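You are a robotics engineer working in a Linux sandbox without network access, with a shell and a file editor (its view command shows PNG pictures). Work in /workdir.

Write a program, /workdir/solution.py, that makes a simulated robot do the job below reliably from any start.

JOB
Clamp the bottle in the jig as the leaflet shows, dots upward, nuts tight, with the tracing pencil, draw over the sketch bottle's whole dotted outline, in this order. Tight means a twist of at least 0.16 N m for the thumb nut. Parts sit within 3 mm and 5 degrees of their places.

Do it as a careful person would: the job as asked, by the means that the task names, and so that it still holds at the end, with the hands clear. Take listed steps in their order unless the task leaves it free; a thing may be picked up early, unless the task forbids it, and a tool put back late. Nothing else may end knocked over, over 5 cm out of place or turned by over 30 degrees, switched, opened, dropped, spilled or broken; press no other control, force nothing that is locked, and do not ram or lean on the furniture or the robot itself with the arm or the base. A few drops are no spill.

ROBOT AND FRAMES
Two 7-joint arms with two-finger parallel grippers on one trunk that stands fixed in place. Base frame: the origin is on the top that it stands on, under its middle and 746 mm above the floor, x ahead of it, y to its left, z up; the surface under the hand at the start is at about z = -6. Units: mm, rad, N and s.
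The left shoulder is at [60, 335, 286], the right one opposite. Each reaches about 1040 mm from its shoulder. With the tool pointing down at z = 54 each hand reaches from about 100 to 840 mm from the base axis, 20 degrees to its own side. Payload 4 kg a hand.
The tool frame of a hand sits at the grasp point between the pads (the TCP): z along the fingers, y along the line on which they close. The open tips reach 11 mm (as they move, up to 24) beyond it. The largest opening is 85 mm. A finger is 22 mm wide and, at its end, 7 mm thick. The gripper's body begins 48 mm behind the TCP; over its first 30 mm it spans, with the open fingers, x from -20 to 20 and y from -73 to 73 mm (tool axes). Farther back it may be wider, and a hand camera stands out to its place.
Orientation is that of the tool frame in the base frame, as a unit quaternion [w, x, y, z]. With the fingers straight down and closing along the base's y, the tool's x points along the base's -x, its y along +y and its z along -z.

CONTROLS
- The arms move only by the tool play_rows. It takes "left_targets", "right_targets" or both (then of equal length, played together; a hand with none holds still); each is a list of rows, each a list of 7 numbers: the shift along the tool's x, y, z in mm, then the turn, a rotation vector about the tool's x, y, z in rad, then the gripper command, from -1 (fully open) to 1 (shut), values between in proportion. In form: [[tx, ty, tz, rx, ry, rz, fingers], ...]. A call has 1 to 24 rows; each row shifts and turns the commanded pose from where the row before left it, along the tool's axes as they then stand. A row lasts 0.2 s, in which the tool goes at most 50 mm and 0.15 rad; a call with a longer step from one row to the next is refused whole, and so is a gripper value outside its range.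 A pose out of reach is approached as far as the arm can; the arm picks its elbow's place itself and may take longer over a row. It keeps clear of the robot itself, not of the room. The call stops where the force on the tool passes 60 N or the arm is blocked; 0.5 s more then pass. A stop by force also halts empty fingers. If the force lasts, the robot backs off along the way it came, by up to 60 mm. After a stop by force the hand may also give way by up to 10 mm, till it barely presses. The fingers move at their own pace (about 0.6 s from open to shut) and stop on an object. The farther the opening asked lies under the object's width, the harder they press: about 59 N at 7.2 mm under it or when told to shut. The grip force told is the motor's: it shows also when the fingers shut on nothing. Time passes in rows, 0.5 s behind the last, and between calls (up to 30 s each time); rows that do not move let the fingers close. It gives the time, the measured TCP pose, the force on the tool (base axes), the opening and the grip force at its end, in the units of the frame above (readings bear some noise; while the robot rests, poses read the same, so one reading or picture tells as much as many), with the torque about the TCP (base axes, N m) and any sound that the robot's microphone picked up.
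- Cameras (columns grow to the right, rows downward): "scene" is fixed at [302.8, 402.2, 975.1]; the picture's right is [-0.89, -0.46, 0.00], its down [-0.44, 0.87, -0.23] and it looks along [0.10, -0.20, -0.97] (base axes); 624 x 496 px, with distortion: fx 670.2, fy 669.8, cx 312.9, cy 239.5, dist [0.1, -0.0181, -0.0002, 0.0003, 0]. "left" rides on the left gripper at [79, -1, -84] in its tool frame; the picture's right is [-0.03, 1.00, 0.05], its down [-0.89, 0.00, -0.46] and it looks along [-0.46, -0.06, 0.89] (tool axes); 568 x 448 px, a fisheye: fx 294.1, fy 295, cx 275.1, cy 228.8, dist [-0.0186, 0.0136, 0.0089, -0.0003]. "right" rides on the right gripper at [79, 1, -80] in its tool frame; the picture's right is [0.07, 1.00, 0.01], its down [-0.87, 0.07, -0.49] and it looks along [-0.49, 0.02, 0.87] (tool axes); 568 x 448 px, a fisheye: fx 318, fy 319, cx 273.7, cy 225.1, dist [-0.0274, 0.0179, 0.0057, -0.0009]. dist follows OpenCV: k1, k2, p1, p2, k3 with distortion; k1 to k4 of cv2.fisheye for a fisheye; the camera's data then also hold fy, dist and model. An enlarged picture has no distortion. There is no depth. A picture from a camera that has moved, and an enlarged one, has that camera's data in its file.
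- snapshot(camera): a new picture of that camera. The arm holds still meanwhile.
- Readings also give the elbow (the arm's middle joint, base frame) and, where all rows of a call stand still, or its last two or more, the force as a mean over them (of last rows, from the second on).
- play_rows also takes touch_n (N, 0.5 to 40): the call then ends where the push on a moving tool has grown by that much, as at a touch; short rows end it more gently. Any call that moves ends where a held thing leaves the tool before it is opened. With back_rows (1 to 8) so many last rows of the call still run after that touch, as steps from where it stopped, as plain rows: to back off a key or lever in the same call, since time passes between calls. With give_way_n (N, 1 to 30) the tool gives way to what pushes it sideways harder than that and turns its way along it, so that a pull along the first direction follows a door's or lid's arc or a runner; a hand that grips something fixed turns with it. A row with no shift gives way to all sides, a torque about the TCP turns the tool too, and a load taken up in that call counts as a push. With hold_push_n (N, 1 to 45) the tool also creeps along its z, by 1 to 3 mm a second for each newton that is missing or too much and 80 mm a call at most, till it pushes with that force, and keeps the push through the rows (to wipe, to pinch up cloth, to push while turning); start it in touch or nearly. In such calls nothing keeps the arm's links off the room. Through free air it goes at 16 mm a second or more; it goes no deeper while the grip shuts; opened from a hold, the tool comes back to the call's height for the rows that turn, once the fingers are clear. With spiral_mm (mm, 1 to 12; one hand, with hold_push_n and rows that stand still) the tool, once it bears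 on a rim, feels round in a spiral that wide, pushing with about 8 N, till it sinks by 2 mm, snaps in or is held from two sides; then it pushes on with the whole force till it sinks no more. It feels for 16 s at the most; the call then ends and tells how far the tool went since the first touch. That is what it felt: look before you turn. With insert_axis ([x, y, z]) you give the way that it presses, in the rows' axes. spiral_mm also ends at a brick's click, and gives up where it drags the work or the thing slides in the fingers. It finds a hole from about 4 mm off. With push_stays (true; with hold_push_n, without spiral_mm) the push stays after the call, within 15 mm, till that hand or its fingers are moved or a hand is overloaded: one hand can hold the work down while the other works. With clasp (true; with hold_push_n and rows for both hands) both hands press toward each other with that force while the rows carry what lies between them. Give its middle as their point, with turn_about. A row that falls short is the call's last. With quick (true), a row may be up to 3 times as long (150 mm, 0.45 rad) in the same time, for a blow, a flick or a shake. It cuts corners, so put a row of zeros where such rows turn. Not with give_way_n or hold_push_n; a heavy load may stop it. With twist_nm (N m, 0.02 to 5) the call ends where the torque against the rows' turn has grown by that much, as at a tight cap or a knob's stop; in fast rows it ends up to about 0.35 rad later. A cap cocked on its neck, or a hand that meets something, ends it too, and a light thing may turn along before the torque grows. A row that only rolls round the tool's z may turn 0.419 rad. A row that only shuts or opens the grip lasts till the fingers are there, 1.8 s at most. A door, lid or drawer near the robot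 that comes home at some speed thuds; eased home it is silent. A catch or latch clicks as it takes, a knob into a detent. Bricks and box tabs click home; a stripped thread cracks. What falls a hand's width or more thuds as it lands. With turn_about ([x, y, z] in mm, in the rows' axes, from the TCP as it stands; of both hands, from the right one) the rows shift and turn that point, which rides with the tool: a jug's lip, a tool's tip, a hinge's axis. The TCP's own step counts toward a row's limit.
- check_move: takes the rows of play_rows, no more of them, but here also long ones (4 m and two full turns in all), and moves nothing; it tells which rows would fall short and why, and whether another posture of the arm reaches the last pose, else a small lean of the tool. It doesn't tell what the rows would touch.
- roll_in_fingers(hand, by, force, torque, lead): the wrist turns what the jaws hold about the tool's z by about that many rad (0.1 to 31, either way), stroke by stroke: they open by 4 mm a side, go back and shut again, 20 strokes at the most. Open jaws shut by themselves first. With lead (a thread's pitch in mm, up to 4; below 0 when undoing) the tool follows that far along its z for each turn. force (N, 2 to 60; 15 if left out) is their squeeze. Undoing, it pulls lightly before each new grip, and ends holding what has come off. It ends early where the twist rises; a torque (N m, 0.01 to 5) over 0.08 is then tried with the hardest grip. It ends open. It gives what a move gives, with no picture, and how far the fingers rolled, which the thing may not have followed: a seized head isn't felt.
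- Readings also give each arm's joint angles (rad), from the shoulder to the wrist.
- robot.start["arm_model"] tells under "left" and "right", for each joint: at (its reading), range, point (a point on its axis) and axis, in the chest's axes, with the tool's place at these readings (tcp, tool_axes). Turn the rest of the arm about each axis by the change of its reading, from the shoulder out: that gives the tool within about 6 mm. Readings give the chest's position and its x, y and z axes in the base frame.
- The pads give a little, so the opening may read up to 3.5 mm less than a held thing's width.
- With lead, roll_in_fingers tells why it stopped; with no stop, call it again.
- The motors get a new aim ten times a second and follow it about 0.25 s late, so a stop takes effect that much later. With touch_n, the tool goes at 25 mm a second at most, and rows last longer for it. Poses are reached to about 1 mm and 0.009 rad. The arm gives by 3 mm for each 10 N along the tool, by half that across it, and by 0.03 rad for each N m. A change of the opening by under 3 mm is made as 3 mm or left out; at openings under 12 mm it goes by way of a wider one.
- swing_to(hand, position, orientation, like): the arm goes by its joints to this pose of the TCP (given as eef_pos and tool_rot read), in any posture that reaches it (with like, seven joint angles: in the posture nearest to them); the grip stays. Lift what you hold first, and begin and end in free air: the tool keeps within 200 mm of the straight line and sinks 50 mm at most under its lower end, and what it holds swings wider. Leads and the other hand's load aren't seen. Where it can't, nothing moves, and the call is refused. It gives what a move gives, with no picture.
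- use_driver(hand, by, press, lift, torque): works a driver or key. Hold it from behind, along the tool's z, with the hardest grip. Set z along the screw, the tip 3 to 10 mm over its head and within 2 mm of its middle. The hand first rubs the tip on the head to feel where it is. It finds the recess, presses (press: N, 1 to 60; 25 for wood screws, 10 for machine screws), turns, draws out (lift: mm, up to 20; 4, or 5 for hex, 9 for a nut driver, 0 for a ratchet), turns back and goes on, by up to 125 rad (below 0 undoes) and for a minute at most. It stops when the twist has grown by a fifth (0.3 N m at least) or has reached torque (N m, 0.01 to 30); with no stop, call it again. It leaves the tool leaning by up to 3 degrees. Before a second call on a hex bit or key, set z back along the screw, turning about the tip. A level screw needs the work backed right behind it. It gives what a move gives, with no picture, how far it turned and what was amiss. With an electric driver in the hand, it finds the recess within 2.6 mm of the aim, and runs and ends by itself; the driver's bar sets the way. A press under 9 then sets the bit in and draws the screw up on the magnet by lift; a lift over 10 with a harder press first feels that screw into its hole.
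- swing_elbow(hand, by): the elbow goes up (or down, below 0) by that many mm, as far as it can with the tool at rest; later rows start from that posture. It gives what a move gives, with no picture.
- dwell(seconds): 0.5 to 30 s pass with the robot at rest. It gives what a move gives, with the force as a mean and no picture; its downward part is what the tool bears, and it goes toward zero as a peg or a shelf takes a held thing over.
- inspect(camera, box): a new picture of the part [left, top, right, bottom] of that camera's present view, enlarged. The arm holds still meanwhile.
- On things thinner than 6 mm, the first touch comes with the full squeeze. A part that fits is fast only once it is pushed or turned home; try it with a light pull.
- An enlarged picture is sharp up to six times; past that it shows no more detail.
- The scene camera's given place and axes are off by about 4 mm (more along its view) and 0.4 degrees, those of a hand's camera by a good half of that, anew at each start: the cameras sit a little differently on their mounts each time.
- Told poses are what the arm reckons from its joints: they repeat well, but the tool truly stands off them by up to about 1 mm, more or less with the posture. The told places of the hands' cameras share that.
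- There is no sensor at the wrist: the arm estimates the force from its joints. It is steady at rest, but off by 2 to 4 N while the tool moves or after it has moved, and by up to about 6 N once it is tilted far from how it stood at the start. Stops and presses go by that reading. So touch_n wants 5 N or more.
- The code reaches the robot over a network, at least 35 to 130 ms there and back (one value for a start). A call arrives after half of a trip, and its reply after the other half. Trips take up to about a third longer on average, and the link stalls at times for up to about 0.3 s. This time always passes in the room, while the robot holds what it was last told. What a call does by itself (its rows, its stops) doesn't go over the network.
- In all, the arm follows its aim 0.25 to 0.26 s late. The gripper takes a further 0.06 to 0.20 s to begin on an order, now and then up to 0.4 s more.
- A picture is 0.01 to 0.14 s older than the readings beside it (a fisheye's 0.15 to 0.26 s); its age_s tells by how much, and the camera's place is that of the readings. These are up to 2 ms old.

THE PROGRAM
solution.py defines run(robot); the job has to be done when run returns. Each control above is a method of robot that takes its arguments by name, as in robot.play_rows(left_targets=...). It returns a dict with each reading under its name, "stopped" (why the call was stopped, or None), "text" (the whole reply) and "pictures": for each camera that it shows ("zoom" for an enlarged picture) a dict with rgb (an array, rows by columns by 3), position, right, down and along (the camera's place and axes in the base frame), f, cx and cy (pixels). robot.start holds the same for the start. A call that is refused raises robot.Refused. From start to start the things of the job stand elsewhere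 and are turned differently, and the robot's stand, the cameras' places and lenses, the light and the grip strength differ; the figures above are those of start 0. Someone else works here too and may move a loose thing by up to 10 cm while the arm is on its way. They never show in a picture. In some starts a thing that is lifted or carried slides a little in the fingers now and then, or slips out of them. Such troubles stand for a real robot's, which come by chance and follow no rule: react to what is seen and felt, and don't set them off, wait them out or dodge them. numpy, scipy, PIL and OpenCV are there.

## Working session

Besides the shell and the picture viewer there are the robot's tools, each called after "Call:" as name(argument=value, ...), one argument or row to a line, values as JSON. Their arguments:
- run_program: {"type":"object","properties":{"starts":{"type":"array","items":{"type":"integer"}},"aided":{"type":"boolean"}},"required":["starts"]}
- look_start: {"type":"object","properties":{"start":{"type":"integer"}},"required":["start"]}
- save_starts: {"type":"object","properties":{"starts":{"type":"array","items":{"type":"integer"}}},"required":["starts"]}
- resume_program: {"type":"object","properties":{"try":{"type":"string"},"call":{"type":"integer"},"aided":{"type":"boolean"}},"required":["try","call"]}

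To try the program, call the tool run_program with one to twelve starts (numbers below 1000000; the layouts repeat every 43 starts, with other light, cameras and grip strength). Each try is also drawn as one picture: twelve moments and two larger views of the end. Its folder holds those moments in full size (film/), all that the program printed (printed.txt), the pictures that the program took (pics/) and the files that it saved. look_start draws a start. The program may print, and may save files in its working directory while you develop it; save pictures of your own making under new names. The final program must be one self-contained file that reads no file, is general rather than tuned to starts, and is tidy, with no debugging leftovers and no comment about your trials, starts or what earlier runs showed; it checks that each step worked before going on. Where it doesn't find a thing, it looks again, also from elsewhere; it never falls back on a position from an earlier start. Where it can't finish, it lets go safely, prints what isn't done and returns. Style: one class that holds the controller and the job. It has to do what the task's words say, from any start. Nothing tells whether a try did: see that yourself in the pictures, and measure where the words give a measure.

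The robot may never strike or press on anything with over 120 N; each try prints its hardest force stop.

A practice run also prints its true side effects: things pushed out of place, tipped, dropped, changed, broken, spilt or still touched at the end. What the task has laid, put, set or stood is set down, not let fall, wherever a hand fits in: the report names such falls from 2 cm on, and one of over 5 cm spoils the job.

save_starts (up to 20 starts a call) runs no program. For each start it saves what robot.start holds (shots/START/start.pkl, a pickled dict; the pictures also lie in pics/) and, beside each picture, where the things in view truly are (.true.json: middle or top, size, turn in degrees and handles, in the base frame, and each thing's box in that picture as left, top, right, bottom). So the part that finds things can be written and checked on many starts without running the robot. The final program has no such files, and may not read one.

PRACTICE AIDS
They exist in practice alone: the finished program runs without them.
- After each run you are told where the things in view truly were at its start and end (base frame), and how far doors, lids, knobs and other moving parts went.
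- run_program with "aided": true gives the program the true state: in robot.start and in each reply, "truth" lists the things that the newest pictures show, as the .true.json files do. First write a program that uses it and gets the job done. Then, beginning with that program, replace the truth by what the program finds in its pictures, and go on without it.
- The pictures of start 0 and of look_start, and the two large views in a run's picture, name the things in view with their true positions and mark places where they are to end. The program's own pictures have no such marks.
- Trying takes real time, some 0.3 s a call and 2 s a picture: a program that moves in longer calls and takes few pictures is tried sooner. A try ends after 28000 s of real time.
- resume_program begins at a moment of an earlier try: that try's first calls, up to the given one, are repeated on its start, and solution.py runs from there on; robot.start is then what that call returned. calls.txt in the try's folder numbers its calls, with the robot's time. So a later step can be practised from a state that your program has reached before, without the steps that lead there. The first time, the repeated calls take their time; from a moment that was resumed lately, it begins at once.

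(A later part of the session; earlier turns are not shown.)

```bash
cd /workdir && cat src/i_job.py src/k_steps.py src/z_run.py
```

```text
    # ------------------------------------------------------------ taking and setting down

    def settle(self, hand, goal, within=0.3):
        """Moves to a goal close by. The joints stick in very small moves, so it backs off before each correction."""
        for _ in range(5):
            self.move(hand, goal, 12)
            self.rest()
            if norm((goal - self.tool(hand))[:3, 3] * [1, 1, 0.4]) < within:
                return
            self.move(hand, shift(1.2, 1.2, 2) @ goal)
        self.move(hand, goal)

    def wriggle(self, hand, width, force=8.0):
        """Presses the held thing down in a small spiral till it slips on."""
        self.play(hand, [[0.0] * 6 + [self.grips[hand]]] * 2, hold_push_n=force, spiral_mm=width,
                  insert_axis=[float(v) for v in -self.tool(hand)[2, :3]])
        self.aims[hand] = self.tool(hand)

    def feel(self, hand, goal, force=10.0):
        """Moves slowly toward a goal till something is touched; gives how far above the goal the tool ends."""
        self.move(hand, goal, 4, touch_n=force)
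        return self.tool(hand)[2, 3] - goal[2, 3]

    def rise(self, hand, height, step=15.0):
        self.move(hand, within_reach(self.arms[hand], shift(z=height) @ self.aims[hand], 4), step)

    def release(self, hand, opening, height=60.0):
        """Opens the fingers and takes them up off what they held."""
        self.set_fingers(hand, opening)
        self.move(hand, slid_up(self.aims[hand]), 10)
        self.rise(hand, height - 25)

    def grasp(self, name, plan):
        """Shuts the fingers on a thing as planned, unless it turns out to have moved; tells which."""
        hand, grip, width = plan["hand"], plan["grip"], plan["width"]
        self.set_fingers(hand, width + plan["gape"])
        self.travel(hand, within_reach(self.arms[hand], drawn_back(self.poses[name] @ grip)))
        if not self.watch(hand, name):
            return False
        goal = self.poses[name] @ grip
        for pose in (goal @ shift(z=-45), goal):
            if self.move(hand, pose, 4, touch_n=10) and gap(self.tool(hand), pose)[0] > 3.5:
                self.move(hand, self.tool(hand) @ shift(z=-50), 10)
                raise Trouble(f"something is in the way of the {name}")
        self.settle(hand, goal, 0.35 if name in NUTS else 0.8)
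        self.set_fingers(hand, 0)
        self.rest()
        if abs(self.opening(hand) - width) > 3:
            self.release(hand, width + plan["gape"])
            raise Trouble(f"the fingers missed the {name}")
        return True

    def take(self, name, plan):
        """Lifts a thing as planned, unless it turns out to have moved; tells which."""
        hand = plan["hand"]
        if self.grasp(name, plan):
            self.held[hand] = name, inverse(self.tool(hand)) @ self.poses.pop(name)
            self.rise(hand, 45 if name in HOLDERS else 25, 6)
            self.check_hold(hand)
        return hand in self.held

    def fetch(self, name, planner):
        """Gets a thing into a hand in a grip that the planner can use, by way of other places if need be; gives the plan."""
        for _ in range(9):
            if name in self.lost:
                self.search(name)
            hand, plan = self.holder(name), planner()
            self.note("plan", name, plan["merit"], plan.get("hand"), plan.get("gape"))
            if "hand" not in plan:
                self.relay(name, planner)
            elif hand:
                return plan
            else:
                self.take(name, plan)
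        raise Trouble(f"the {name} couldn't be picked up")

    def relay(self, name, planner):
        """Moves a thing for which the planner finds no way to a better place, or else moves the jig."""
        hand, plan = self.holder(name), self.plan_relay(name)
        self.note("relay", name, plan["merit"], plan.get("place", np.eye(4))[:3, 2:].T.ravel())
        if "hand" not in plan:
            self.shift_jig(planner)
        elif name == PENCIL:
            self.put_pencil_back()
        elif hand or self.take(name, plan):
            self.set_down(plan["hand"], plan["place"])

    def set_down(self, hand, place):
        self.travel(hand, shift(z=25) @ place @ inverse(self.held[hand][1]))
        self.fit_in_hand(hand)
        self.feel(hand, shift(z=-12) @ place @ inverse(self.held[hand][1]), 6)
        self.let_go(hand)

    def shift_jig(self, planner):
        """Slides the jig by its end stop a little way out of a tight spot, if possible to where the planner finds a way."""
        def ease(pose):
            ends = carried(pose, grid((STUD_X, STOP_X), (-HOLE_OFFSET, HOLE_OFFSET), [0]))[:, :2]
            spans = cdist(ends, [(0, 0), *[arm["shoulder"][:2] for arm in self.arms.values()]])
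            return min(spans.min(), 1000 - spans[:, 1:].min(1).max(), 1200 - spans.max())

        start, around = self.poses[JIG], self.kit_spheres(without=[JIG, *self.fitted])
        places = [start @ flat_pose(*spot, yaw) for spot in circle(0 * Z, 42, 12)[:, :3] for yaw in (0, -0.2, 0.2, -0.4, 0.4)]
        places = [place for place in sorted(places, key=ease, reverse=True) if solid_clearance(SHAPES[JIG]["solids"], place, around) > 8]
        plans = (self.plan(JIG, start, SHAPES[JIG]["grips"], [place], touched=self.fitted) for place in places)
        chosen = None
        for plan in itertools.islice((plan for plan in plans if "hand" in plan), 8):
            self.move_record(JIG, plan["place"])
            works = "hand" in planner()
            self.move_record(JIG, start)
            if works or chosen is None and ease(plan["place"]) > ease(start) + 15 and ease(start) < 250:
                chosen = plan
            if works:
                break
        if chosen is None:
            raise Trouble("there is no room for the hands")
        self.note("shift", JIG, ease(start), works)
        if self.grasp(JIG, chosen):
            hand = chosen["hand"]
            self.move(hand, chosen["place"] @ chosen["grip"], 3, 0.03, pressing=True)
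            self.move_record(JIG, at_height(level(self.tool(hand) @ inverse(chosen["grip"])), self.table))
            self.release(hand, chosen["width"] + chosen["gape"], 70)
            self.measure_jig()

    def let_go(self, hand, clear=60.0):
        self.check_hold(hand)
        name, in_hand = self.held.pop(hand)
        self.poses[name] = self.tool(hand) @ in_hand
        self.release(hand, self.opening(hand) + 10, clear)

    def holding_at(self, hand, seat):
        """The tool pose that brings the held thing to a pose in the jig's frame."""
        return self.poses[JIG] @ seat @ inverse(self.held[hand][1])

    def bring_over(self, hand, seat, height, details=()):
        """Measures the jig and the held thing, and brings that to the height above the table, over its seat."""
        over, bottom = at_height(seat, height), SHAPES[self.held[hand][0]]["skin"][:, 2].min()
        for _ in range(3):
            tool = self.holding_at(hand, at_height(seat, max(height + 35, STUD_TOP + 15 - bottom)))
            rooms = partial(self.rooms, hand, kit=self.kit_spheres(), neighbour=self.other_arm(hand)[:1])
            lookouts = [within_reach(self.arms[hand], tool @ shift(y=y)) for y in (-40, 40, -20, 20, 0)]
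            self.travel(hand, max(lookouts, key=lambda pose: min(12, *rooms(pose)) - self.doubt(hand, pose, 10)))
            if self.watch(hand, JIG, details):
                break
        else:
            raise Trouble("the jig base isn't at rest")
        self.confirm_grip(hand)
        above = self.holding_at(hand, over)
        self.move(hand, within_reach(self.arms[hand], at_height(above, self.aims[hand][2, 3] - 10)), 20)
        self.feel(hand, shift(z=8) @ above)
        self.confirm_grip(hand)
        self.settle(hand, self.holding_at(hand, over))

    # ------------------------------------------------------------ building the jig

    def mount(self, name):
        """Sets a chock, the bottle, the clamp bar or a nut in its place."""
        if name in self.fitted:
            return
        if name in self.lost and self.is_seated(self.measure_jig(), name):
            return
        plan = self.fetch(name, partial(self.plan_seat, name))
        hand, seat = plan["hand"], inverse(self.poses[JIG]) @ plan["place"]
        entry = {BELLY_CHOCK: PEG_TOP, BOTTLE: BOTTLE_IN_JIG + 22}.get(name, STUD_TOP)
        sides = [NUT_SIDES[name]] if name in NUTS else [] if name == BOTTLE else [-1, 1]
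        for _ in range(3):
            self.bring_over(hand, seat, entry + 4, [(seat[0, 3], side * HOLE_OFFSET, z) for side in sides for z in (entry - 16, entry)])
            if self.lower(hand, self.holding_at(hand, seat)):
                break
            self.move(hand, self.holding_at(hand, at_height(seat, entry + 15)), 4, touch_n=25)
        else:
            raise Trouble(f"the {name} doesn't go into its place")
        if name == BOTTLE:
            self.rise(hand, 1.5)
            self.move(hand, nudged(self.aims[hand], self.poses[JIG], [3, 0, 0, 0, 0, 0]), 1, pressing=True, touch_n=15)
        self.let_go(hand, 85)
        self.lost[name] = self.poses[name]
        if not (self.watch(hand, JIG) and self.is_seated(hand, name) or self.is_seated(self.measure_jig(), name)):
            raise Trouble(f"the {name} doesn't sit in its place")

    def is_seated(self, hand, name):
        """Looks whether a part sits in its place in the jig, and notes it as fitted or as lost."""
        seat = self.poses[name] = self.seats(name)[0][0]
        if name in NUTS:
            height = self.nut_height(hand, name)
            seated = height is not None and height < THREAD_TOP - NUT_IN_JIG + 3.5
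        else:
            seated = self.sight(hand, name, tilt=0.03) and np.less(gap(seat, self.poses[name]), (7 if name == BOTTLE else 2.7, 0.07)).all()
        if seated:
            self.fitted.append(name)
        del (self.lost if seated else self.poses)[name]
        return seated

    def lower(self, hand, goal):
        """Lowers the held thing onto its seat, easing it over edges that catch; tells whether it got there."""
        left, before = self.feel(hand, shift(z=-3) @ goal, 8) - 3, np.inf
        self.check_hold(hand)
        while 3.5 < left < before - 2:
            self.wriggle(hand, 1.5)
            self.check_hold(hand)
            left, before = (self.tool(hand) - goal)[2, 3], left
        self.note("left", left, self.force(hand))
        return left <= 3.5

    def press_on(self, hand, goal):
        """Feels for the work with shut fingers, and presses straight down on it; tells whether it was there."""
        idle = self.force(hand)
        if self.feel(hand, shift(z=-6) @ goal, 8) >= 10:
            return False
        for _ in range(4):
            lack = HOLDING_PUSH * Z + idle - self.force(hand)
            self.move(hand, shift(*-lack.clip(-12, 12) * [0.1, 0.1, 0.35]) @ self.aims[hand], 3, pressing=True)
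        return (self.force(hand) - idle)[2] > HOLDING_PUSH / 2

    def grip_bottle(self, hand, goal, width):
        if self.move(hand, goal, 4, touch_n=10):
            return False
        self.settle(hand, goal)
        self.set_fingers(hand, 0)
        self.move(hand, shift(z=-1.5) @ self.aims[hand], pressing=True)
        return abs(self.opening(hand) - width) < 5

    def go_to_work(self, plan, pose):
        """Takes the working hand to a pose in the jig's frame, with the other one on the side from which it can take its hold."""
        hand, helper, jig = plan["hand"], other(plan["hand"]), self.poses[JIG]
        goal, entries = within_reach(self.arms[hand], jig @ pose, 4), [drawn_back(jig @ hold) for _, hold, _ in plan["holds"]]
        self.travel(hand, goal)
        self.open_for_hold(helper, plan["holds"][0][2])
        if not any(self.route(helper, entry, effort=60) for entry in entries[:12:3]):
            self.travel(helper, entries[0])
            self.travel(hand, goal, going_past=True)
        self.make_way(helper, swept(self.arms[hand], [jig @ pose for pose in plan["poses"]]), 70)
        if not self.watch(hand, JIG):
            raise Trouble("the jig has moved")

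    def open_for_hold(self, hand, width):
        opening = width + 12 if width else 0
        if abs(self.opening(hand) - opening) > 2:
            self.set_fingers(hand, opening)

    @contextmanager
    def holding(self, hand, holds):
        """Holds the work meanwhile: the base is so light that it turns with a nut, and the bottle follows the pencil."""
        most_stops = len(self.blocked[hand]) + 2
        for effort, (_, hold, width) in [*itertools.product([60], holds), *itertools.product([400], holds[:6])]:
            if len(self.blocked[hand]) > most_stops:
                break
            self.open_for_hold(hand, width)
            start, goal = self.aims[hand], self.poses[JIG] @ hold
            way = self.route(hand, drawn_back(goal), effort=effort)
            if not way or not self.drive(hand, way):
                continue
            try:
                self.move(hand, near_hold(goal, width), 10, touch_n=10)
                if self.grip_bottle(hand, goal, width) if width else self.press_on(hand, goal):
                    self.note("hold", self.force(hand), (self.tool(hand) - goal)[:3, 3], self.opening(hand))
                    yield
                    return
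            finally:
                self.open_for_hold(hand, width)
                self.move(hand, near_hold(goal, width), 4)
                self.advance(hand, [*straight(self.aims[hand], way[-1], 15), *way[-2::-1], start])
        raise Trouble("the work can't be held still")

    def twist(self, hand):
        """The last joint's angle, and the torque about the upright that the arm reads there."""
        return self.joints(hand)[6], self.reading[hand + "_torque"][2]

    def on_nut(self, name, pose):
        """A pose of a stroke, at the height to which the nut has come down."""
        return self.poses[JIG] @ shift(z=1.7 + LEAD * max(self.free_turn[name], 0) / (2 * np.pi)) @ pose

    def reach_nut(self, hand, name, stroke):
        goal = self.on_nut(name, stroke[0])
        self.set_fingers(hand, 36)
        if any(self.feel(hand, shift(z=height) @ goal) > 3 for height in (22, 0)):
            raise Trouble(f"something is in the way of the {name}")
        self.settle(hand, goal)

    def grip_nut(self, hand, name, first, opening):
        self.set_fingers(hand, 36)
        self.move(hand, first)
        self.straighten(hand, 130)
        self.set_fingers(hand, opening)
        if abs(self.opening(hand) - SHAPES[name]["width"]) > 2.5:
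            raise Trouble(f"the {name} isn't between the fingers")

    def run_down(self, hand, name, stroke):
        """Turns a loose nut down most of its thread, or till it resists twice in a row."""
        stops = 0
        while self.free_turn[name] > gap(stroke[0], stroke[-1])[1] and stops < 2:
            first, last = self.on_nut(name, stroke[0]), shift(z=-0.8) @ self.on_nut(name, stroke[-1])
            self.grip_nut(hand, name, first, 19)
            stops = stops + 1 if self.move(hand, last, pressing=True, twist_nm=0.7) else 0
            self.free_turn[name] -= gap(first, self.tool(hand))[1]
        self.note("run down", self.free_turn[name], stops)
        self.set_fingers(hand, 36)

    def tighten(self, hand, name, stroke):
        """Turns a nut in small steps till it resists well over TIGHT.

        The arm's torque reading depends on the wrist's angle, so a stroke with open fingers gives its zero.
        """
        first = self.on_nut(name, stroke[0])
        steps = straight(first, self.on_nut(name, stroke[-1]), 30, 0.101)
        idle, twists = [], []
        for pose in steps:
            self.move(hand, pose)
            idle.append(self.twist(hand))
        self.note("idle", np.array(idle).T)
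        while len(twists) < 160:
            self.grip_nut(hand, name, first, 0)
            for pose in steps:
                self.move(hand, pose, pressing=True)
                angle, torque = self.twist(hand)
                twists.append(torque - np.interp(angle, *np.transpose(sorted(idle))))
                for count, share in ((4, 1.8), (12, 1.25)):
                    if len(twists) >= count and np.mean(twists[-count:]) > share * TIGHT:
                        self.note("twists", np.array(twists))
                        self.note("tight", np.mean(twists[-count:]))
                        return
        self.note("twists", np.array(twists))
        raise Trouble(f"the {name} doesn't come tight")

    def screw(self, name):
        """Runs a nut down its stud and tightens it."""
        plan = self.plan_screwing(name)
        if "hand" not in plan:
            self.shift_jig(partial(self.plan_screwing, name))
            raise Trouble(f"there is no room to turn the {name}")
        hand, stroke = plan["hand"], plan["poses"]
        self.note("screw", hand, plan["merit"], len(stroke), plan["holds"][0][1][:3, 3])
        self.set_fingers(hand, 44)
        self.go_to_work(plan, shift(z=75) @ stroke[0])
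        self.reach_nut(hand, name, stroke)
        self.move(hand, self.on_nut(name, stroke[len(stroke) // 2]))
        self.straighten(hand, 30)
        with self.holding(other(hand), plan["holds"]):
            try:
                self.run_down(hand, name, stroke)
                self.tighten(hand, name, stroke[2:7] if len(stroke) > 5 else stroke)
            finally:
                self.set_fingers(hand, 36)
                self.rise(hand, 20)
                self.move(hand, shift(z=20) @ self.on_nut(name, stroke[len(stroke) // 2]))
        self.rise(hand, 55)
        if self.free_turn[name] > 2 * np.pi and (self.nut_height(hand, name) or 0) > 4:
            raise Trouble(f"the {name} binds before it is down")

    # ------------------------------------------------------------ the whole job

    def recover(self):
        """After trouble, notes what has left the fingers and gets both hands up into free air."""
        self.rest(1.5)
        for hand in HANDS:
            with suppress(Trouble):
                self.check_hold(hand)
            self.aims[hand] = self.tool(hand)
            low = self.table + 150 - self.aims[hand][2, 3]
            if low > 0:
                self.rise(hand, low, 8)
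            self.unwind(hand)

    def attempt(self, step, tries=8):
        """Carries a step out, trying other ways after trouble; gives the last trouble if none worked."""
        self.spoilt.clear()
        for _ in range(tries):
            try:
                step()
                return None
            except (Trouble, self.robot.Refused) as trouble:
                reason = str(trouble)
                self.note("TROUBLE", reason)
            if self.busy:
                self.spoilt.append((self.busy, self.last_goal))
            self.recover()
        return reason

    def steps(self):
        yield "finding the kit", self.survey
        for name in (BELLY_CHOCK, NECK_CHOCK, BOTTLE, BAR, *NUTS):
            yield f"fitting the {name}", partial(self.mount, name)
            if name == BOTTLE:
                yield "turning the dots upward", self.align_bottle
        for name in NUTS:
            yield f"tightening the {name}", partial(self.screw, name)
        yield "tracing the outline", self.draw
        yield "putting the pencil back", self.put_pencil_back
        yield "checking the bottle", partial(self.align_bottle, 2.5, 0.07)

    def put_away(self):
        """Sets down whatever the hands hold."""
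        for hand, (name, _) in list(self.held.items()):
            if name == PENCIL and len(self.spoilt) < 2:
                self.put_pencil_back()
                continue
            rotation = rotation_vector(self.tool(hand) @ self.held[hand][1])
            plan = self.plan(name, None, [], self.places_on_table(name, self.free_spots(name), [rotation]))
            if "hand" in plan:
                self.set_down(hand, plan["place"])

    def stand_clear(self):
        for hand in HANDS:
            if self.tool(hand)[2, 3] < self.table + 220:
                self.travel(hand, within_reach(self.arms[hand], at_height(self.aims[hand], self.table + 240)))

    def run(self):
        steps = list(self.steps())
        for index, (_, step) in enumerate(steps):
            reason = self.attempt(step)
            if reason:
                self.attempt(self.put_away)
                print(f"Stopped, as {reason}. Not done: " + ", ".join(title for title, _ in steps[index:]) + ".")
                break
        else:
            print("The bottle is clamped, its outline is traced and the pencil is back in its block.")
        self.attempt(self.stand_clear, 2)


def run(robot):
    SketchingJob(robot).run()
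```

```bash
cd /workdir && cat src/h_look.py src/h_search.py; grep -n "def stances" -B22 -A22 src/b_shapes.py; cat dev/x_upset.py
```

```text
    # ------------------------------------------------------------ close looks

    def bodies(self, without):
        """The solids and poses of the things that may screen another one."""
        poses = dict(self.poses, **{name: self.tool(hand) @ pose for hand, (name, pose) in self.held.items()})
        return [(SHAPES[name]["solids"], pose) for name, pose in poses.items() if name not in (without, REST)]

    def riders(self, name):
        """The things that move along with one."""
        held_by = HOLDERS.get(name)
        together = held_by in self.poses and name in self.poses and gap(self.poses[held_by], self.poses[name])[0] < 20
        return self.fitted if name == JIG else [held_by] if together else []

    def move_record(self, name, pose):
        """Notes a thing's new pose, and that of what has moved along."""
        change = pose @ inverse(self.poses.get(name, pose))
        for part in self.riders(name):
            if name == JIG or abs(pose[2, 3] - self.poses[name][2, 3]) < 8:
                self.poses[part] = change @ self.poses[part]
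        if name in HOLDERS:
            self.poses.setdefault(HOLDERS[name], pose @ shift(z=-PENCIL_IN_BLOCK * (name == PENCIL)))
        if name == JIG:
            self.table = pose[2, 3]
        self.poses[name] = pose

    def sight(self, hand, name, details=(), tilt=0.0):
        """Fits a thing close to where it is thought to be; tells whether it is there."""
        shape, others = SHAPES[name], self.bodies(name)
        view = self.enlarge(hand, carried(self.poses[name], shape["skin"]), 14)
        pose, support = fit_near(name, self.poses[name], view, others, 11, tilt) if view else (self.poses[name], 0)
        self.note("sight", name, round(support, 2), (inverse(self.poses[name]) @ pose)[:3, 3], np.degrees(rotation_vector(inverse(self.poses[name]) @ pose)))
        if support < 0.45:
            return False
        closer = self.enlarge(hand, carried(pose, details)) if len(details) else None
        if closer:
            pose, _ = refine_pose(shape, pose, [closer], pose @ shift(*np.mean(details, 0)), [0.5, 0.5, 0, 0, 0, 0.002],
                                  others, reaches=(1.0, 0.8))
        self.move_record(name, pose)
        return True

    def watch(self, hand, name, details=()):
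        """Looks at a thing till it is seen at rest; tells whether it is still about where it was thought to be."""
        first, last = self.poses[name], None
        for _ in range(6):
            self.rest(0.7)
            if not self.sight(hand, name, details if last is not None else ()):
                self.spoilt.append((hand, self.aims[hand]))
                self.search(name)
                if gap(first, self.poses[name])[0] > 14:
                    self.spoilt.clear()
                return False
            if last is not None and gap(last, self.poses[name])[0] < 1.0:
                break
            last = self.poses[name]
        return gap(first, self.poses[name])[0] < 14

    def look_down_on(self, point, distance=215.0, aside=15.0):
        """Brings a hand's camera over a point, which then lies by aside mm toward the fingers; gives that hand."""
        kit, options = self.kit_spheres(), []
        for hand, yaw, lean, share in itertools.product(HANDS, np.arange(12) * np.pi / 6, (0, 0.3), (1, 0.85)):
            tool = pointing_down(0, 0, 0, yaw) @ turn(lean * Y)
            wanted = shift(*(point + share * distance * Z - carried(tool, self.mounts[hand][:3, 3] - aside * X))) @ tool
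            tool = within_reach(self.arms[hand], wanted)
            margin = self.margin(hand, tool, self.opening(hand), kit)
            cost = 4 * (hand != self.busy) + 2 * gap(tool, self.aims[hand])[1] + 10 * lean - 30 * share + 0.3 * gap(tool, wanted)[0]
            options.append((margin - 200 * (margin < 0) - cost - self.doubt(hand, tool), hand, tool))
        _, hand, tool = max(options, key=lambda option: option[:2])
        self.travel(hand, tool)
        self.rest()
        return hand

    def measure_jig(self):
        """Measures the jig from above; gives the hand that looks at it."""
        for _ in range(3):
            hand = self.look_down_on(carried(self.poses[JIG], (-10, 0, BOTTLE_IN_JIG)), 250, 45)
            if self.watch(hand, JIG):
                return hand
        raise Trouble("the jig base isn't at rest")

    def nut_height(self, hand, name):
        """How far above the clamp bar a nut sits on its stud, or None if it isn't seen there."""
        shape, others = SHAPES[name], self.bodies(name)
        pose = self.poses[JIG] @ shift(STUD_X, HOLE_OFFSET * NUT_SIDES[name], NUT_IN_JIG + 4)
        view = self.enlarge(hand, carried(pose, shape["skin"]), 14)
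        if view:
            pose = search_pose(shape, pose, [view], pose, [0, 0, 9, 0, 0, 0], others)
            pose, support = refine_pose(shape, pose, [view], pose, [0.05, 0.05, 3, 0, 0, 0], others)
            self.note("nut", support, (inverse(self.poses[JIG]) @ pose)[:3, 3])
            if support > 0.4:
                self.poses[name] = pose
                return (pose - self.poses[JIG])[2, 3] - NUT_IN_JIG
        return None

    def check_hold(self, hand):
        if hand in self.held and self.opening(hand) < SHAPES[self.held[hand][0]]["width"] * 0.35:
            name, in_hand = self.held.pop(hand)
            self.lost[name] = self.tool(hand) @ in_hand
            raise Trouble(f"the {name} slipped out of the fingers")

    def fit_in_hand(self, hand):
        """Finds how the held thing sits in the fingers, and tells whether it could. After trouble a poorer match will do."""
        self.check_hold(hand)
        name, expected = self.held[hand]
        shape = SHAPES[name]
        view = self.enlarge(hand, carried(self.tool(hand) @ expected, shape["skin"]), 10)
        tool, fits = view["tool"], []
        small = name in (*NUTS, PENCIL)
        for spans in ([1.5, 0, 0 if small else 1.5, 0, 0.02, 0], [10, 0, 10, 0, 0.2, 0]):
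            pose = search_pose(shape, tool @ expected, [view], tool, spans)
            fits.append(refine_pose(shape, pose, [view], tool, [2, 1, 0.05 if small else 2, 0.01, 0.03, 0.01]))
        pose, support = fits[fits[1][1] > fits[0][1] + 0.08]
        self.note("in hand", name, [round(f[1], 2) for f in fits], (inverse(tool) @ pose)[:3, 3] - expected[:3, 3], np.degrees(rotation_vector(inverse(tool) @ pose @ inverse(expected))))
        seen = support > max(0.25, 0.45 - 0.1 * len(self.spoilt))
        if seen:
            self.held[hand] = name, inverse(tool) @ pose
        return seen

    def confirm_grip(self, hand):
        if not self.fit_in_hand(hand) and len(self.spoilt) < 3:
            raise Trouble(f"the {self.held[hand][0]} doesn't sit in the fingers as it should")

    # ------------------------------------------------------------ finding things

    def find_leaflet(self):
        """Finds the leaflet, which also tells where the walls are. Till then the hands only draw in and turn."""
        views = []
        for least in (0.55, 0.5, 0.4):
            views += [self.snapshot(camera) for camera in ("scene", *HANDS)]
            score, pose = spot_leaflet(views, self.table)
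            self.note("leaflet", score, pose[:3, 3], np.degrees(yaw_of(pose)))
            if score > least:
                self.poses[LEAFLET], self.room = pose @ shift(y=-6), grain_frame(views, pose @ shift(y=89))
                self.note("room", np.degrees(yaw_of(self.room)))
                return
            for hand in HANDS:
                drawn_in = at_radius(self.arms[hand], at_height(self.aims[hand], 370), 300)
                self.move(hand, at_height(self.aims[hand], 370), touch_n=15)
                self.move(hand, drawn_in @ turn(-0.4 * self.arms[hand]["roll_sense"] * self.joints(hand)[6] * Z), touch_n=15)
            self.rest()
        raise Trouble("the leaflet isn't found")

    def is_vacant(self, name, pose):
        """Whether a thing can be at a pose: in nothing else, and off the table only if it has fallen onto something."""
        points = carried(pose, core(name))
        depths = {part: depth_in(SHAPES[part], carried(inverse(place), points)).max() for part, place in self.poses.items()
                  if part not in (name, LEAFLET, HOLDERS.get(name), *self.riders(name))}
        aloft = carried(pose, SHAPES[name]["skin"])[:, 2].min() > self.table + 17
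        borne = name in self.lost and any(depth > -25 for part, depth in depths.items() if part not in NUTS)
        return (max(depths.values(), default=0) < 1 and (borne or not aloft)
                and in_work_area((inverse(self.poses[LEAFLET]) @ pose)[:3, 3]))

    def recognise(self, hand, name, poses, count):
        """Of the first vacant poses, the one that enlarged views bear out best, with its support beyond chance."""
        shape, others, views, best = SHAPES[name], self.bodies(name), [], (None, 0.0)
        for pose in itertools.islice(filter(partial(self.is_vacant, name), poses), count):
            skin = carried(pose, shape["skin"])
            view = next((view for view in views if in_picture(view, project(view, skin)).all()), None)
            if view is None and len(views) < 4:
                view = self.enlarge(hand, skin, 20)
                views += [view] if view else []
            if view:
                pose, support = fit_near(name, pose, view, others, 5)
                edges = len(edge_profiles(shape, pose, [view], pose, 1, others)[0])
                self.note("  try", name, round(support, 2), edges, pose[:3, 3], pose[2, :3], view["file"])
                best = max(best, (pose, support - 2 / np.sqrt(edges + 1)), key=lambda fit: fit[1])
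        return best

    def identify(self, view, name, middle, misses):
        """Looks for a thing round a middle in a hand's view, the more openly the more looks have missed it."""
        view, poses, best = dict(view, screens=self.bodies(name)), [], (None, 0.0)
        upsets, slack = 2 if name in self.lost else int(misses > 7), 0.04 * max(0, misses - 3)
        for upset in range(upsets + 1):
            poses = poses[:2] + list(itertools.islice(spot(name, upset, view, middle, (260, 180, 90)[upset], slack), 60))
            if upset >= min(upsets, 1):
                best = max(best, self.recognise(view["camera"], name, poses, (3, 12, 40)[upset]), key=lambda fit: fit[1])
            if best[1] > 0.6:
                break
        self.note("identify", name, round(best[1], 2))
        if best[1] > 0.49:
            self.move_record(name, best[0])
            self.lost.pop(name, None)
        return best[1] > 0.49

    def search(self, *names):
        """Looks for things from one place after another, each time where they are likeliest to be."""
        area = grid(np.arange(-640, 660, 40), np.arange(-640, 160, 40), [0])
        area = area[in_work_area(area)]
        chance = 0.05 + (np.abs(area[:, :2] - [15, -270]) < [450, 240]).all(1)
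        area, missing = carried(at_height(self.poses[LEAFLET], self.table), area), list(names)
        last, spoilt = self.lost.get(names[0], self.poses.get(names[0])), list(self.spoilt)
        if last is not None:
            chance += 3000 * np.exp(-norm(area[:, :2] - last[:2, 3]) / 45)
        for look in range(16):
            if look == 6:
                chance += self.hints(missing[0], area) * chance.sum()
            middle = area[(np.exp(-(cdist(area, area) / 190) ** 2) @ chance).argmax()]
            chance *= 1 - 0.5 * (norm(area - middle) < 130)
            try:
                view = self.snapshot(self.look_down_on(middle, 380, 90))
            except Trouble:
                continue
            finally:
                self.spoilt.append((self.busy, self.last_goal))
            self.note("look", self.busy, middle, view["file"])
            self.calibrate(self.busy)
            missing = [name for name in missing if not self.identify(view, name, middle, look)]
            if not missing:
                self.spoilt = spoilt
                return
            clear = np.mean([in_sight(view, area[None] + offset)[0][0] for offset in grid((-40, 40), (-40, 40), [0])], 0)
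            chance *= 1 - 0.92 * clear ** 2 * (np.abs(area - middle).max(1) < 230)
        raise Trouble(f"the {missing[0]} isn't found")

    def hints(self, name, area):
        """Which points of the area lie by something that the scene camera might take for a thing."""
        view = self.snapshot("scene")
        poses = [pose for upset in (0, 1) for pose in
                 itertools.islice(filter(partial(self.is_vacant, name), spot(name, upset, view, area.mean(0), 600)), 2)]
        return sum(norm(area - pose[:3, 3]) < 60 for pose in poses)

    def survey(self):
        """Finds the leaflet, the kit and the table's height."""
        for hand in HANDS:
            self.calibrate(hand)
            self.unwind(hand)
        if LEAFLET not in self.poses:
            self.find_leaflet()
        missing = [name for name in KIT if name not in self.poses]
        if missing:
            self.search(*missing)
        self.measure_jig()
        for name in KIT:
            usual = self.table + stances(name, 0)[0][0][2, 3]
            if abs(self.poses[name][2, 3] - usual) < 8:
                self.move_record(name, at_height(self.poses[name], usual))
272-    return (shape["skin"].min(0) + shape["skin"].max(0)) / 2
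273-
274-
275-def depth_in(shape, points):
276-    """How deep points in a shape's frame lie in its solids."""
277-    return np.max([-(points @ faces[:, :3].T + faces[:, 3]).max(1) for faces in shape["solids"]], 0)
278-
279-
280-@lru_cache(maxsize=None)
281-def core(name):
282-    """Points well inside a thing."""
283-    skin = SHAPES[name]["skin"]
284-    points = np.random.default_rng(0).uniform(skin.min(0), skin.max(0), (600, 3))
285-    return points[depth_in(SHAPES[name], points) > 2.5][:40]
286-
287-
288-def resting(name, rotation):
289-    """The pose in which a thing, turned by a rotation vector, rests on the origin."""
290-    pose = turn(rotation) @ shift(*-middle_of(SHAPES[name]))
291-    return shift(z=-carried(pose, SHAPES[name]["skin"])[:, 2].min()) @ pose
292-
293-
294:def stances(name, upset):
295-    """Poses of a thing over the origin, each with how many turns about the upright look alike.
296-
297-    Upset 0 is how the thing is laid out, 1 how it may lie flat after a fall, and 2 how it may lean on something.
298-    """
299-    is_round = name in ROUND
300-    alike = 99 if is_round else 1 if name in (JIG, BOTTLE) else 2
301-    if upset == 0 or name in (JIG, PENCIL_BLOCK):
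302-        return [(shift(z={BOTTLE: BOTTLE_IN_REST, PENCIL: PENCIL_IN_BLOCK}.get(name, 0)), alike)]
303-    if upset == 1:
304-        turns = [(0 * X, alike), (np.pi / 2 * Y, 1), (np.pi * X, alike), (np.pi / 2 * X, 1)]
305-        turns, heights = {BOTTLE: turns[:1], PENCIL: turns[1:2]}.get(name, turns[:3] if is_round else turns), (0, PLATE_TOP)
306-    else:
307-        pitches = np.arange(1, 12) * np.pi / 12 if is_round else np.arange(-3 if name == BOTTLE else 0, 5) * 0.25
308-        rolls = [0] if is_round or name == BOTTLE else np.arange(16) * np.pi / 8
309-        turns, heights = [(rotation_vector(turn(a * Y) @ turn(b * X)), 1) for a in pitches for b in rolls], (0, PLATE_TOP, 45)
310-    return [(shift(z=height) @ resting(name, rotation), count) for rotation, count in turns for height in heights]
311-
312-
313-def turning_grips(name, pose):
314-    """Grips on a thing at any pose, leaning so far that the hand can turn it onto another face."""
315-    floor, grips = carried(pose, SHAPES[name]["skin"])[:, 2].min() + 2.5, []
316-    for (axis, width, point), side in itertools.product(SHAPES[name].get("pinches", []), (-1, 1)):
class Late(Exception):pass
class Job(Noted):
    def rest(s,*a):
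        if s.reading['time']>800 and not getattr(s,'late',0):s.late=1;raise Late()
        super().rest(*a)
    def lay(s,name,rots):
        if name in s.lost:s.search(name)
        P=s.poses.get(name);g=SHAPES[name]['grips']+([] if P is None else turning_grips(name,P))
        plan=s.plan(name,P,g,[shift(z=9*(name in NUTS and len(rots)==1))@p for p in s.places_on_table(name,s.free_spots(name),rots)]);s.note('lay',name,plan['merit'])
        if 'hand' not in plan:raise Trouble('no lay')
        if not(s.holder(name) or s.take(name,plan)):raise Trouble('moved')
        s.set_down(plan['hand'],plan['place'])
def run(robot):
    import traceback
    i=layout_of(robot.start);robot=Spy(robot);j=Job(robot);E=[np.pi/2*Y,-np.pi/2*Y];D=[np.pi*Y];S=[np.pi/2*X,-np.pi/2*X]
    name,seq=CASES[i]
    try:
        j.attempt(j.survey,2)
        for k in seq:
            j.note('STEP lay',k,round(j.reading['time']));j.attempt(partial(j.lay,name,dict(E=E,D=D,S=S,U=[0*X])[k]),2)
        j.lost[name]=j.poses.pop(name);save_state(j,'upset.pkl');j.note('STEP recover',round(j.reading['time']))
        if name==PENCIL:r=j.attempt(j.put_pencil_back,3)
        elif name==BOTTLE:
            for n in(BELLY_CHOCK,NECK_CHOCK,BOTTLE):r=j.attempt(partial(j.mount,n),3)
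            j.study_bottle();j.turn_bottle(0,.7);r=j.attempt(j.align_bottle,2)
        elif name in NUTS or name==BAR:r=j.attempt(lambda:j.fetch(name,partial(j.plan_seat,name)),3);j.put_away()
        else:r=j.attempt(partial(j.mount,name),3)
        print(name,seq,r);j.note('DONE',r,round(j.reading['time']))
    except Exception:r=traceback.format_exc();robot.note('CRASH',r);print('CRASH',r[-100:])
    j.late=1;save_state(j,'end.pkl')
CASES={0:(NUTS[0],'ED'),12:(NUTS[0],'ED'),5:(NUTS[1],'ED'),29:(NUTS[1],'E'),3:(BAR,'ES'),11:(BELLY_CHOCK,'ED'),39:(NECK_CHOCK,'ES'),2:(PENCIL,'E'),8:(PENCIL,'E'),1:(BOTTLE,'U'),31:(BOTTLE,''),42:(BOTTLE,'')}
```

```bash
cd /workdir/dev && ./notes.sh 044_start137 | tail -30; ls ../runs/044_start137/*.pkl ../runs/044_start158/*.pkl; sed -n '/PENCIL: dict/,/PENCIL_BLOCK/p' ../src/b_shapes.py | head -30; grep -n "def pencil" -A22 ../src/b_shapes.py
```

```text
121 STEP recover 141
130 look right [722.95 -433.29 -2.15] pics/154_right.png
131 try tracing pencil 0.38 209 [714.58 -418.64 9.85] [0. -0. 1.] pics/155_zoom.png
131 try tracing pencil 0.59 243 [702.23 -407.44 9.85] [0. 0. 1.] pics/155_zoom.png
132 try tracing pencil 0.45 210 [712.74 -417.48 9.85] [-0. -0. 1.] pics/156_zoom.png
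132 try tracing pencil 0.54 243 [702.39 -406.78 9.85] [-0. -0. 1.] pics/156_zoom.png
132 try tracing pencil 0.2 208 [685.97 -399.17 -6.09] [-0.54 0.02 0.84] pics/156_zoom.png
132 try tracing pencil 0.14 226 [735.67 -427.7 91.38] [-0.52 -0.02 -0.85] pics/156_zoom.png
132 try tracing pencil 0.13 247 [737.09 -431.12 77.13] [-0.67 0.01 -0.75] pics/156_zoom.png
132 identify tracing pencil 0.46
137 look right [693.22 -406.52 -2.15] pics/162_right.png
138 try tracing pencil 0.59 274 [722.21 -435.8 9.06] [-1. 0. 0.] pics/163_zoom.png
139 try tracing pencil 0.13 269 [732.97 -448.07 3.57] [-1. -0. 0.] pics/164_zoom.png
139 try tracing pencil 0.13 269 [733.16 -447.84 4.49] [-1. 0. 0.] pics/164_zoom.png
139 try tracing pencil 0.13 269 [732.99 -448.02 3.56] [-1. 0. 0.] pics/164_zoom.png
140 try tracing pencil 0.56 274 [722.25 -435.94 8.73] [-1. -0. 0.] pics/165_zoom.png
140 try tracing pencil 0.64 270 [719.96 -418.76 58.45] [-0.77 -0.02 -0.64] pics/165_zoom.png
140 try tracing pencil 0.46 251 [715.1 -423.03 2.79] [-0.51 -0. 0.86] pics/165_zoom.png
140 try tracing pencil 0.65 272 [711.13 -430.94 -12.16] [-0.81 -0.03 0.59] pics/165_zoom.png
140 try tracing pencil 0.94 271 [718.85 -436.95 -5.92] [-0.98 0. 0.22] pics/165_zoom.png
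140 try tracing pencil 0.87 271 [722.64 -433.68 17.64] [-0.98 0.01 -0.2 ] pics/165_zoom.png
140 try tracing pencil 0.85 272 [716.8 -435.51 -8.57] [-0.93 -0. 0.36] pics/165_zoom.png
140 try tracing pencil 0.8 276 [722.69 -430.96 26.96] [-0.95 0.01 -0.32] pics/165_zoom.png
140 try tracing pencil 0.56 274 [722.26 -435.95 8.73] [-1. 0. 0.] pics/165_zoom.png
140 identify tracing pencil 0.82
140 TROUBLE the pencil doesn't go into its block
141 TROUBLE the pencil doesn't go into its block
142 TROUBLE the pencil doesn't go into its block
143 DONE the pencil doesn't go into its block 174
144 saved end.pkl
../runs/044_start137/end.pkl
../runs/044_start137/upset.pkl
../runs/044_start158/end.pkl
../runs/044_start158/upset.pkl
201:def pencil_shape(low=34.5, high=73.0, end=110.5, sleeve=8.4, body=3.8, cone=16.0):
202-    """Its frame lies at its tip, with z along it."""
203-    return assemble(lathe(np.eye(4), [(0, 0), (0, 0.5), (cone, body), (low, body)], 1.0),
204-                    lathe(np.eye(4), [(low, body), (low, sleeve), (high, sleeve), (high, body)], 1.0),
205-                    lathe(np.eye(4), [(high, body), (end, body), (113, 0)], 1.0), radius=60.0, vague=0.4)
206-
207-
208:def pencil_block_shape():
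209-    """The hole in the block, and the room that the block takes however it is turned."""
210-    room = [circle(z * Z, radius, 40)[:, :3] for z, radius in ((0, 35), (BLOCK_HEIGHT, 35), (BLOCK_HEIGHT, 20))]
211-    core = hull(np.vstack(room[:2]) * [0.7, 0.7, 1])
212-    return assemble(rims((BLOCK_HEIGHT * Z, 4.9, 60)), dict(skin=room, solids=[core]), radius=35.0)
213-
214-
215-def rest_shape():
216-    """The bottle's rest, in the frame of the bottle that lies in it."""
217-    return assemble(block(-84, 66, -36, 36, -BOTTLE_IN_REST, -33), block(-76, -58, -36, 36, -33, -5),
218-                    block(36, 60, -36, 36, -33, -12))
219-
220-
221-def leaflet_shape():
222-    """The most room that the leaflet and its prop take; the frame lies at the middle of its foot, y pointing back."""
223-    slices = [segment((x, 0, 0), (x, 145, 290), 5) for x in np.linspace(-232, 232, 20)]
224-    slices += [segment((x, 145, 290), (x, 215, 0), 5) for x in (-232, 0, 232)]
225-    return assemble(dict(edges=[*slices, segment((-232, 145, 290), (232, 145, 290), 5)]))
226-
227-
228-def in_work_area(points):
229-    """Which points in the leaflet's frame lie before it or beside it."""
230-    return points[..., 1] < 130 * (np.abs(points[..., 0]) > 230)
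```

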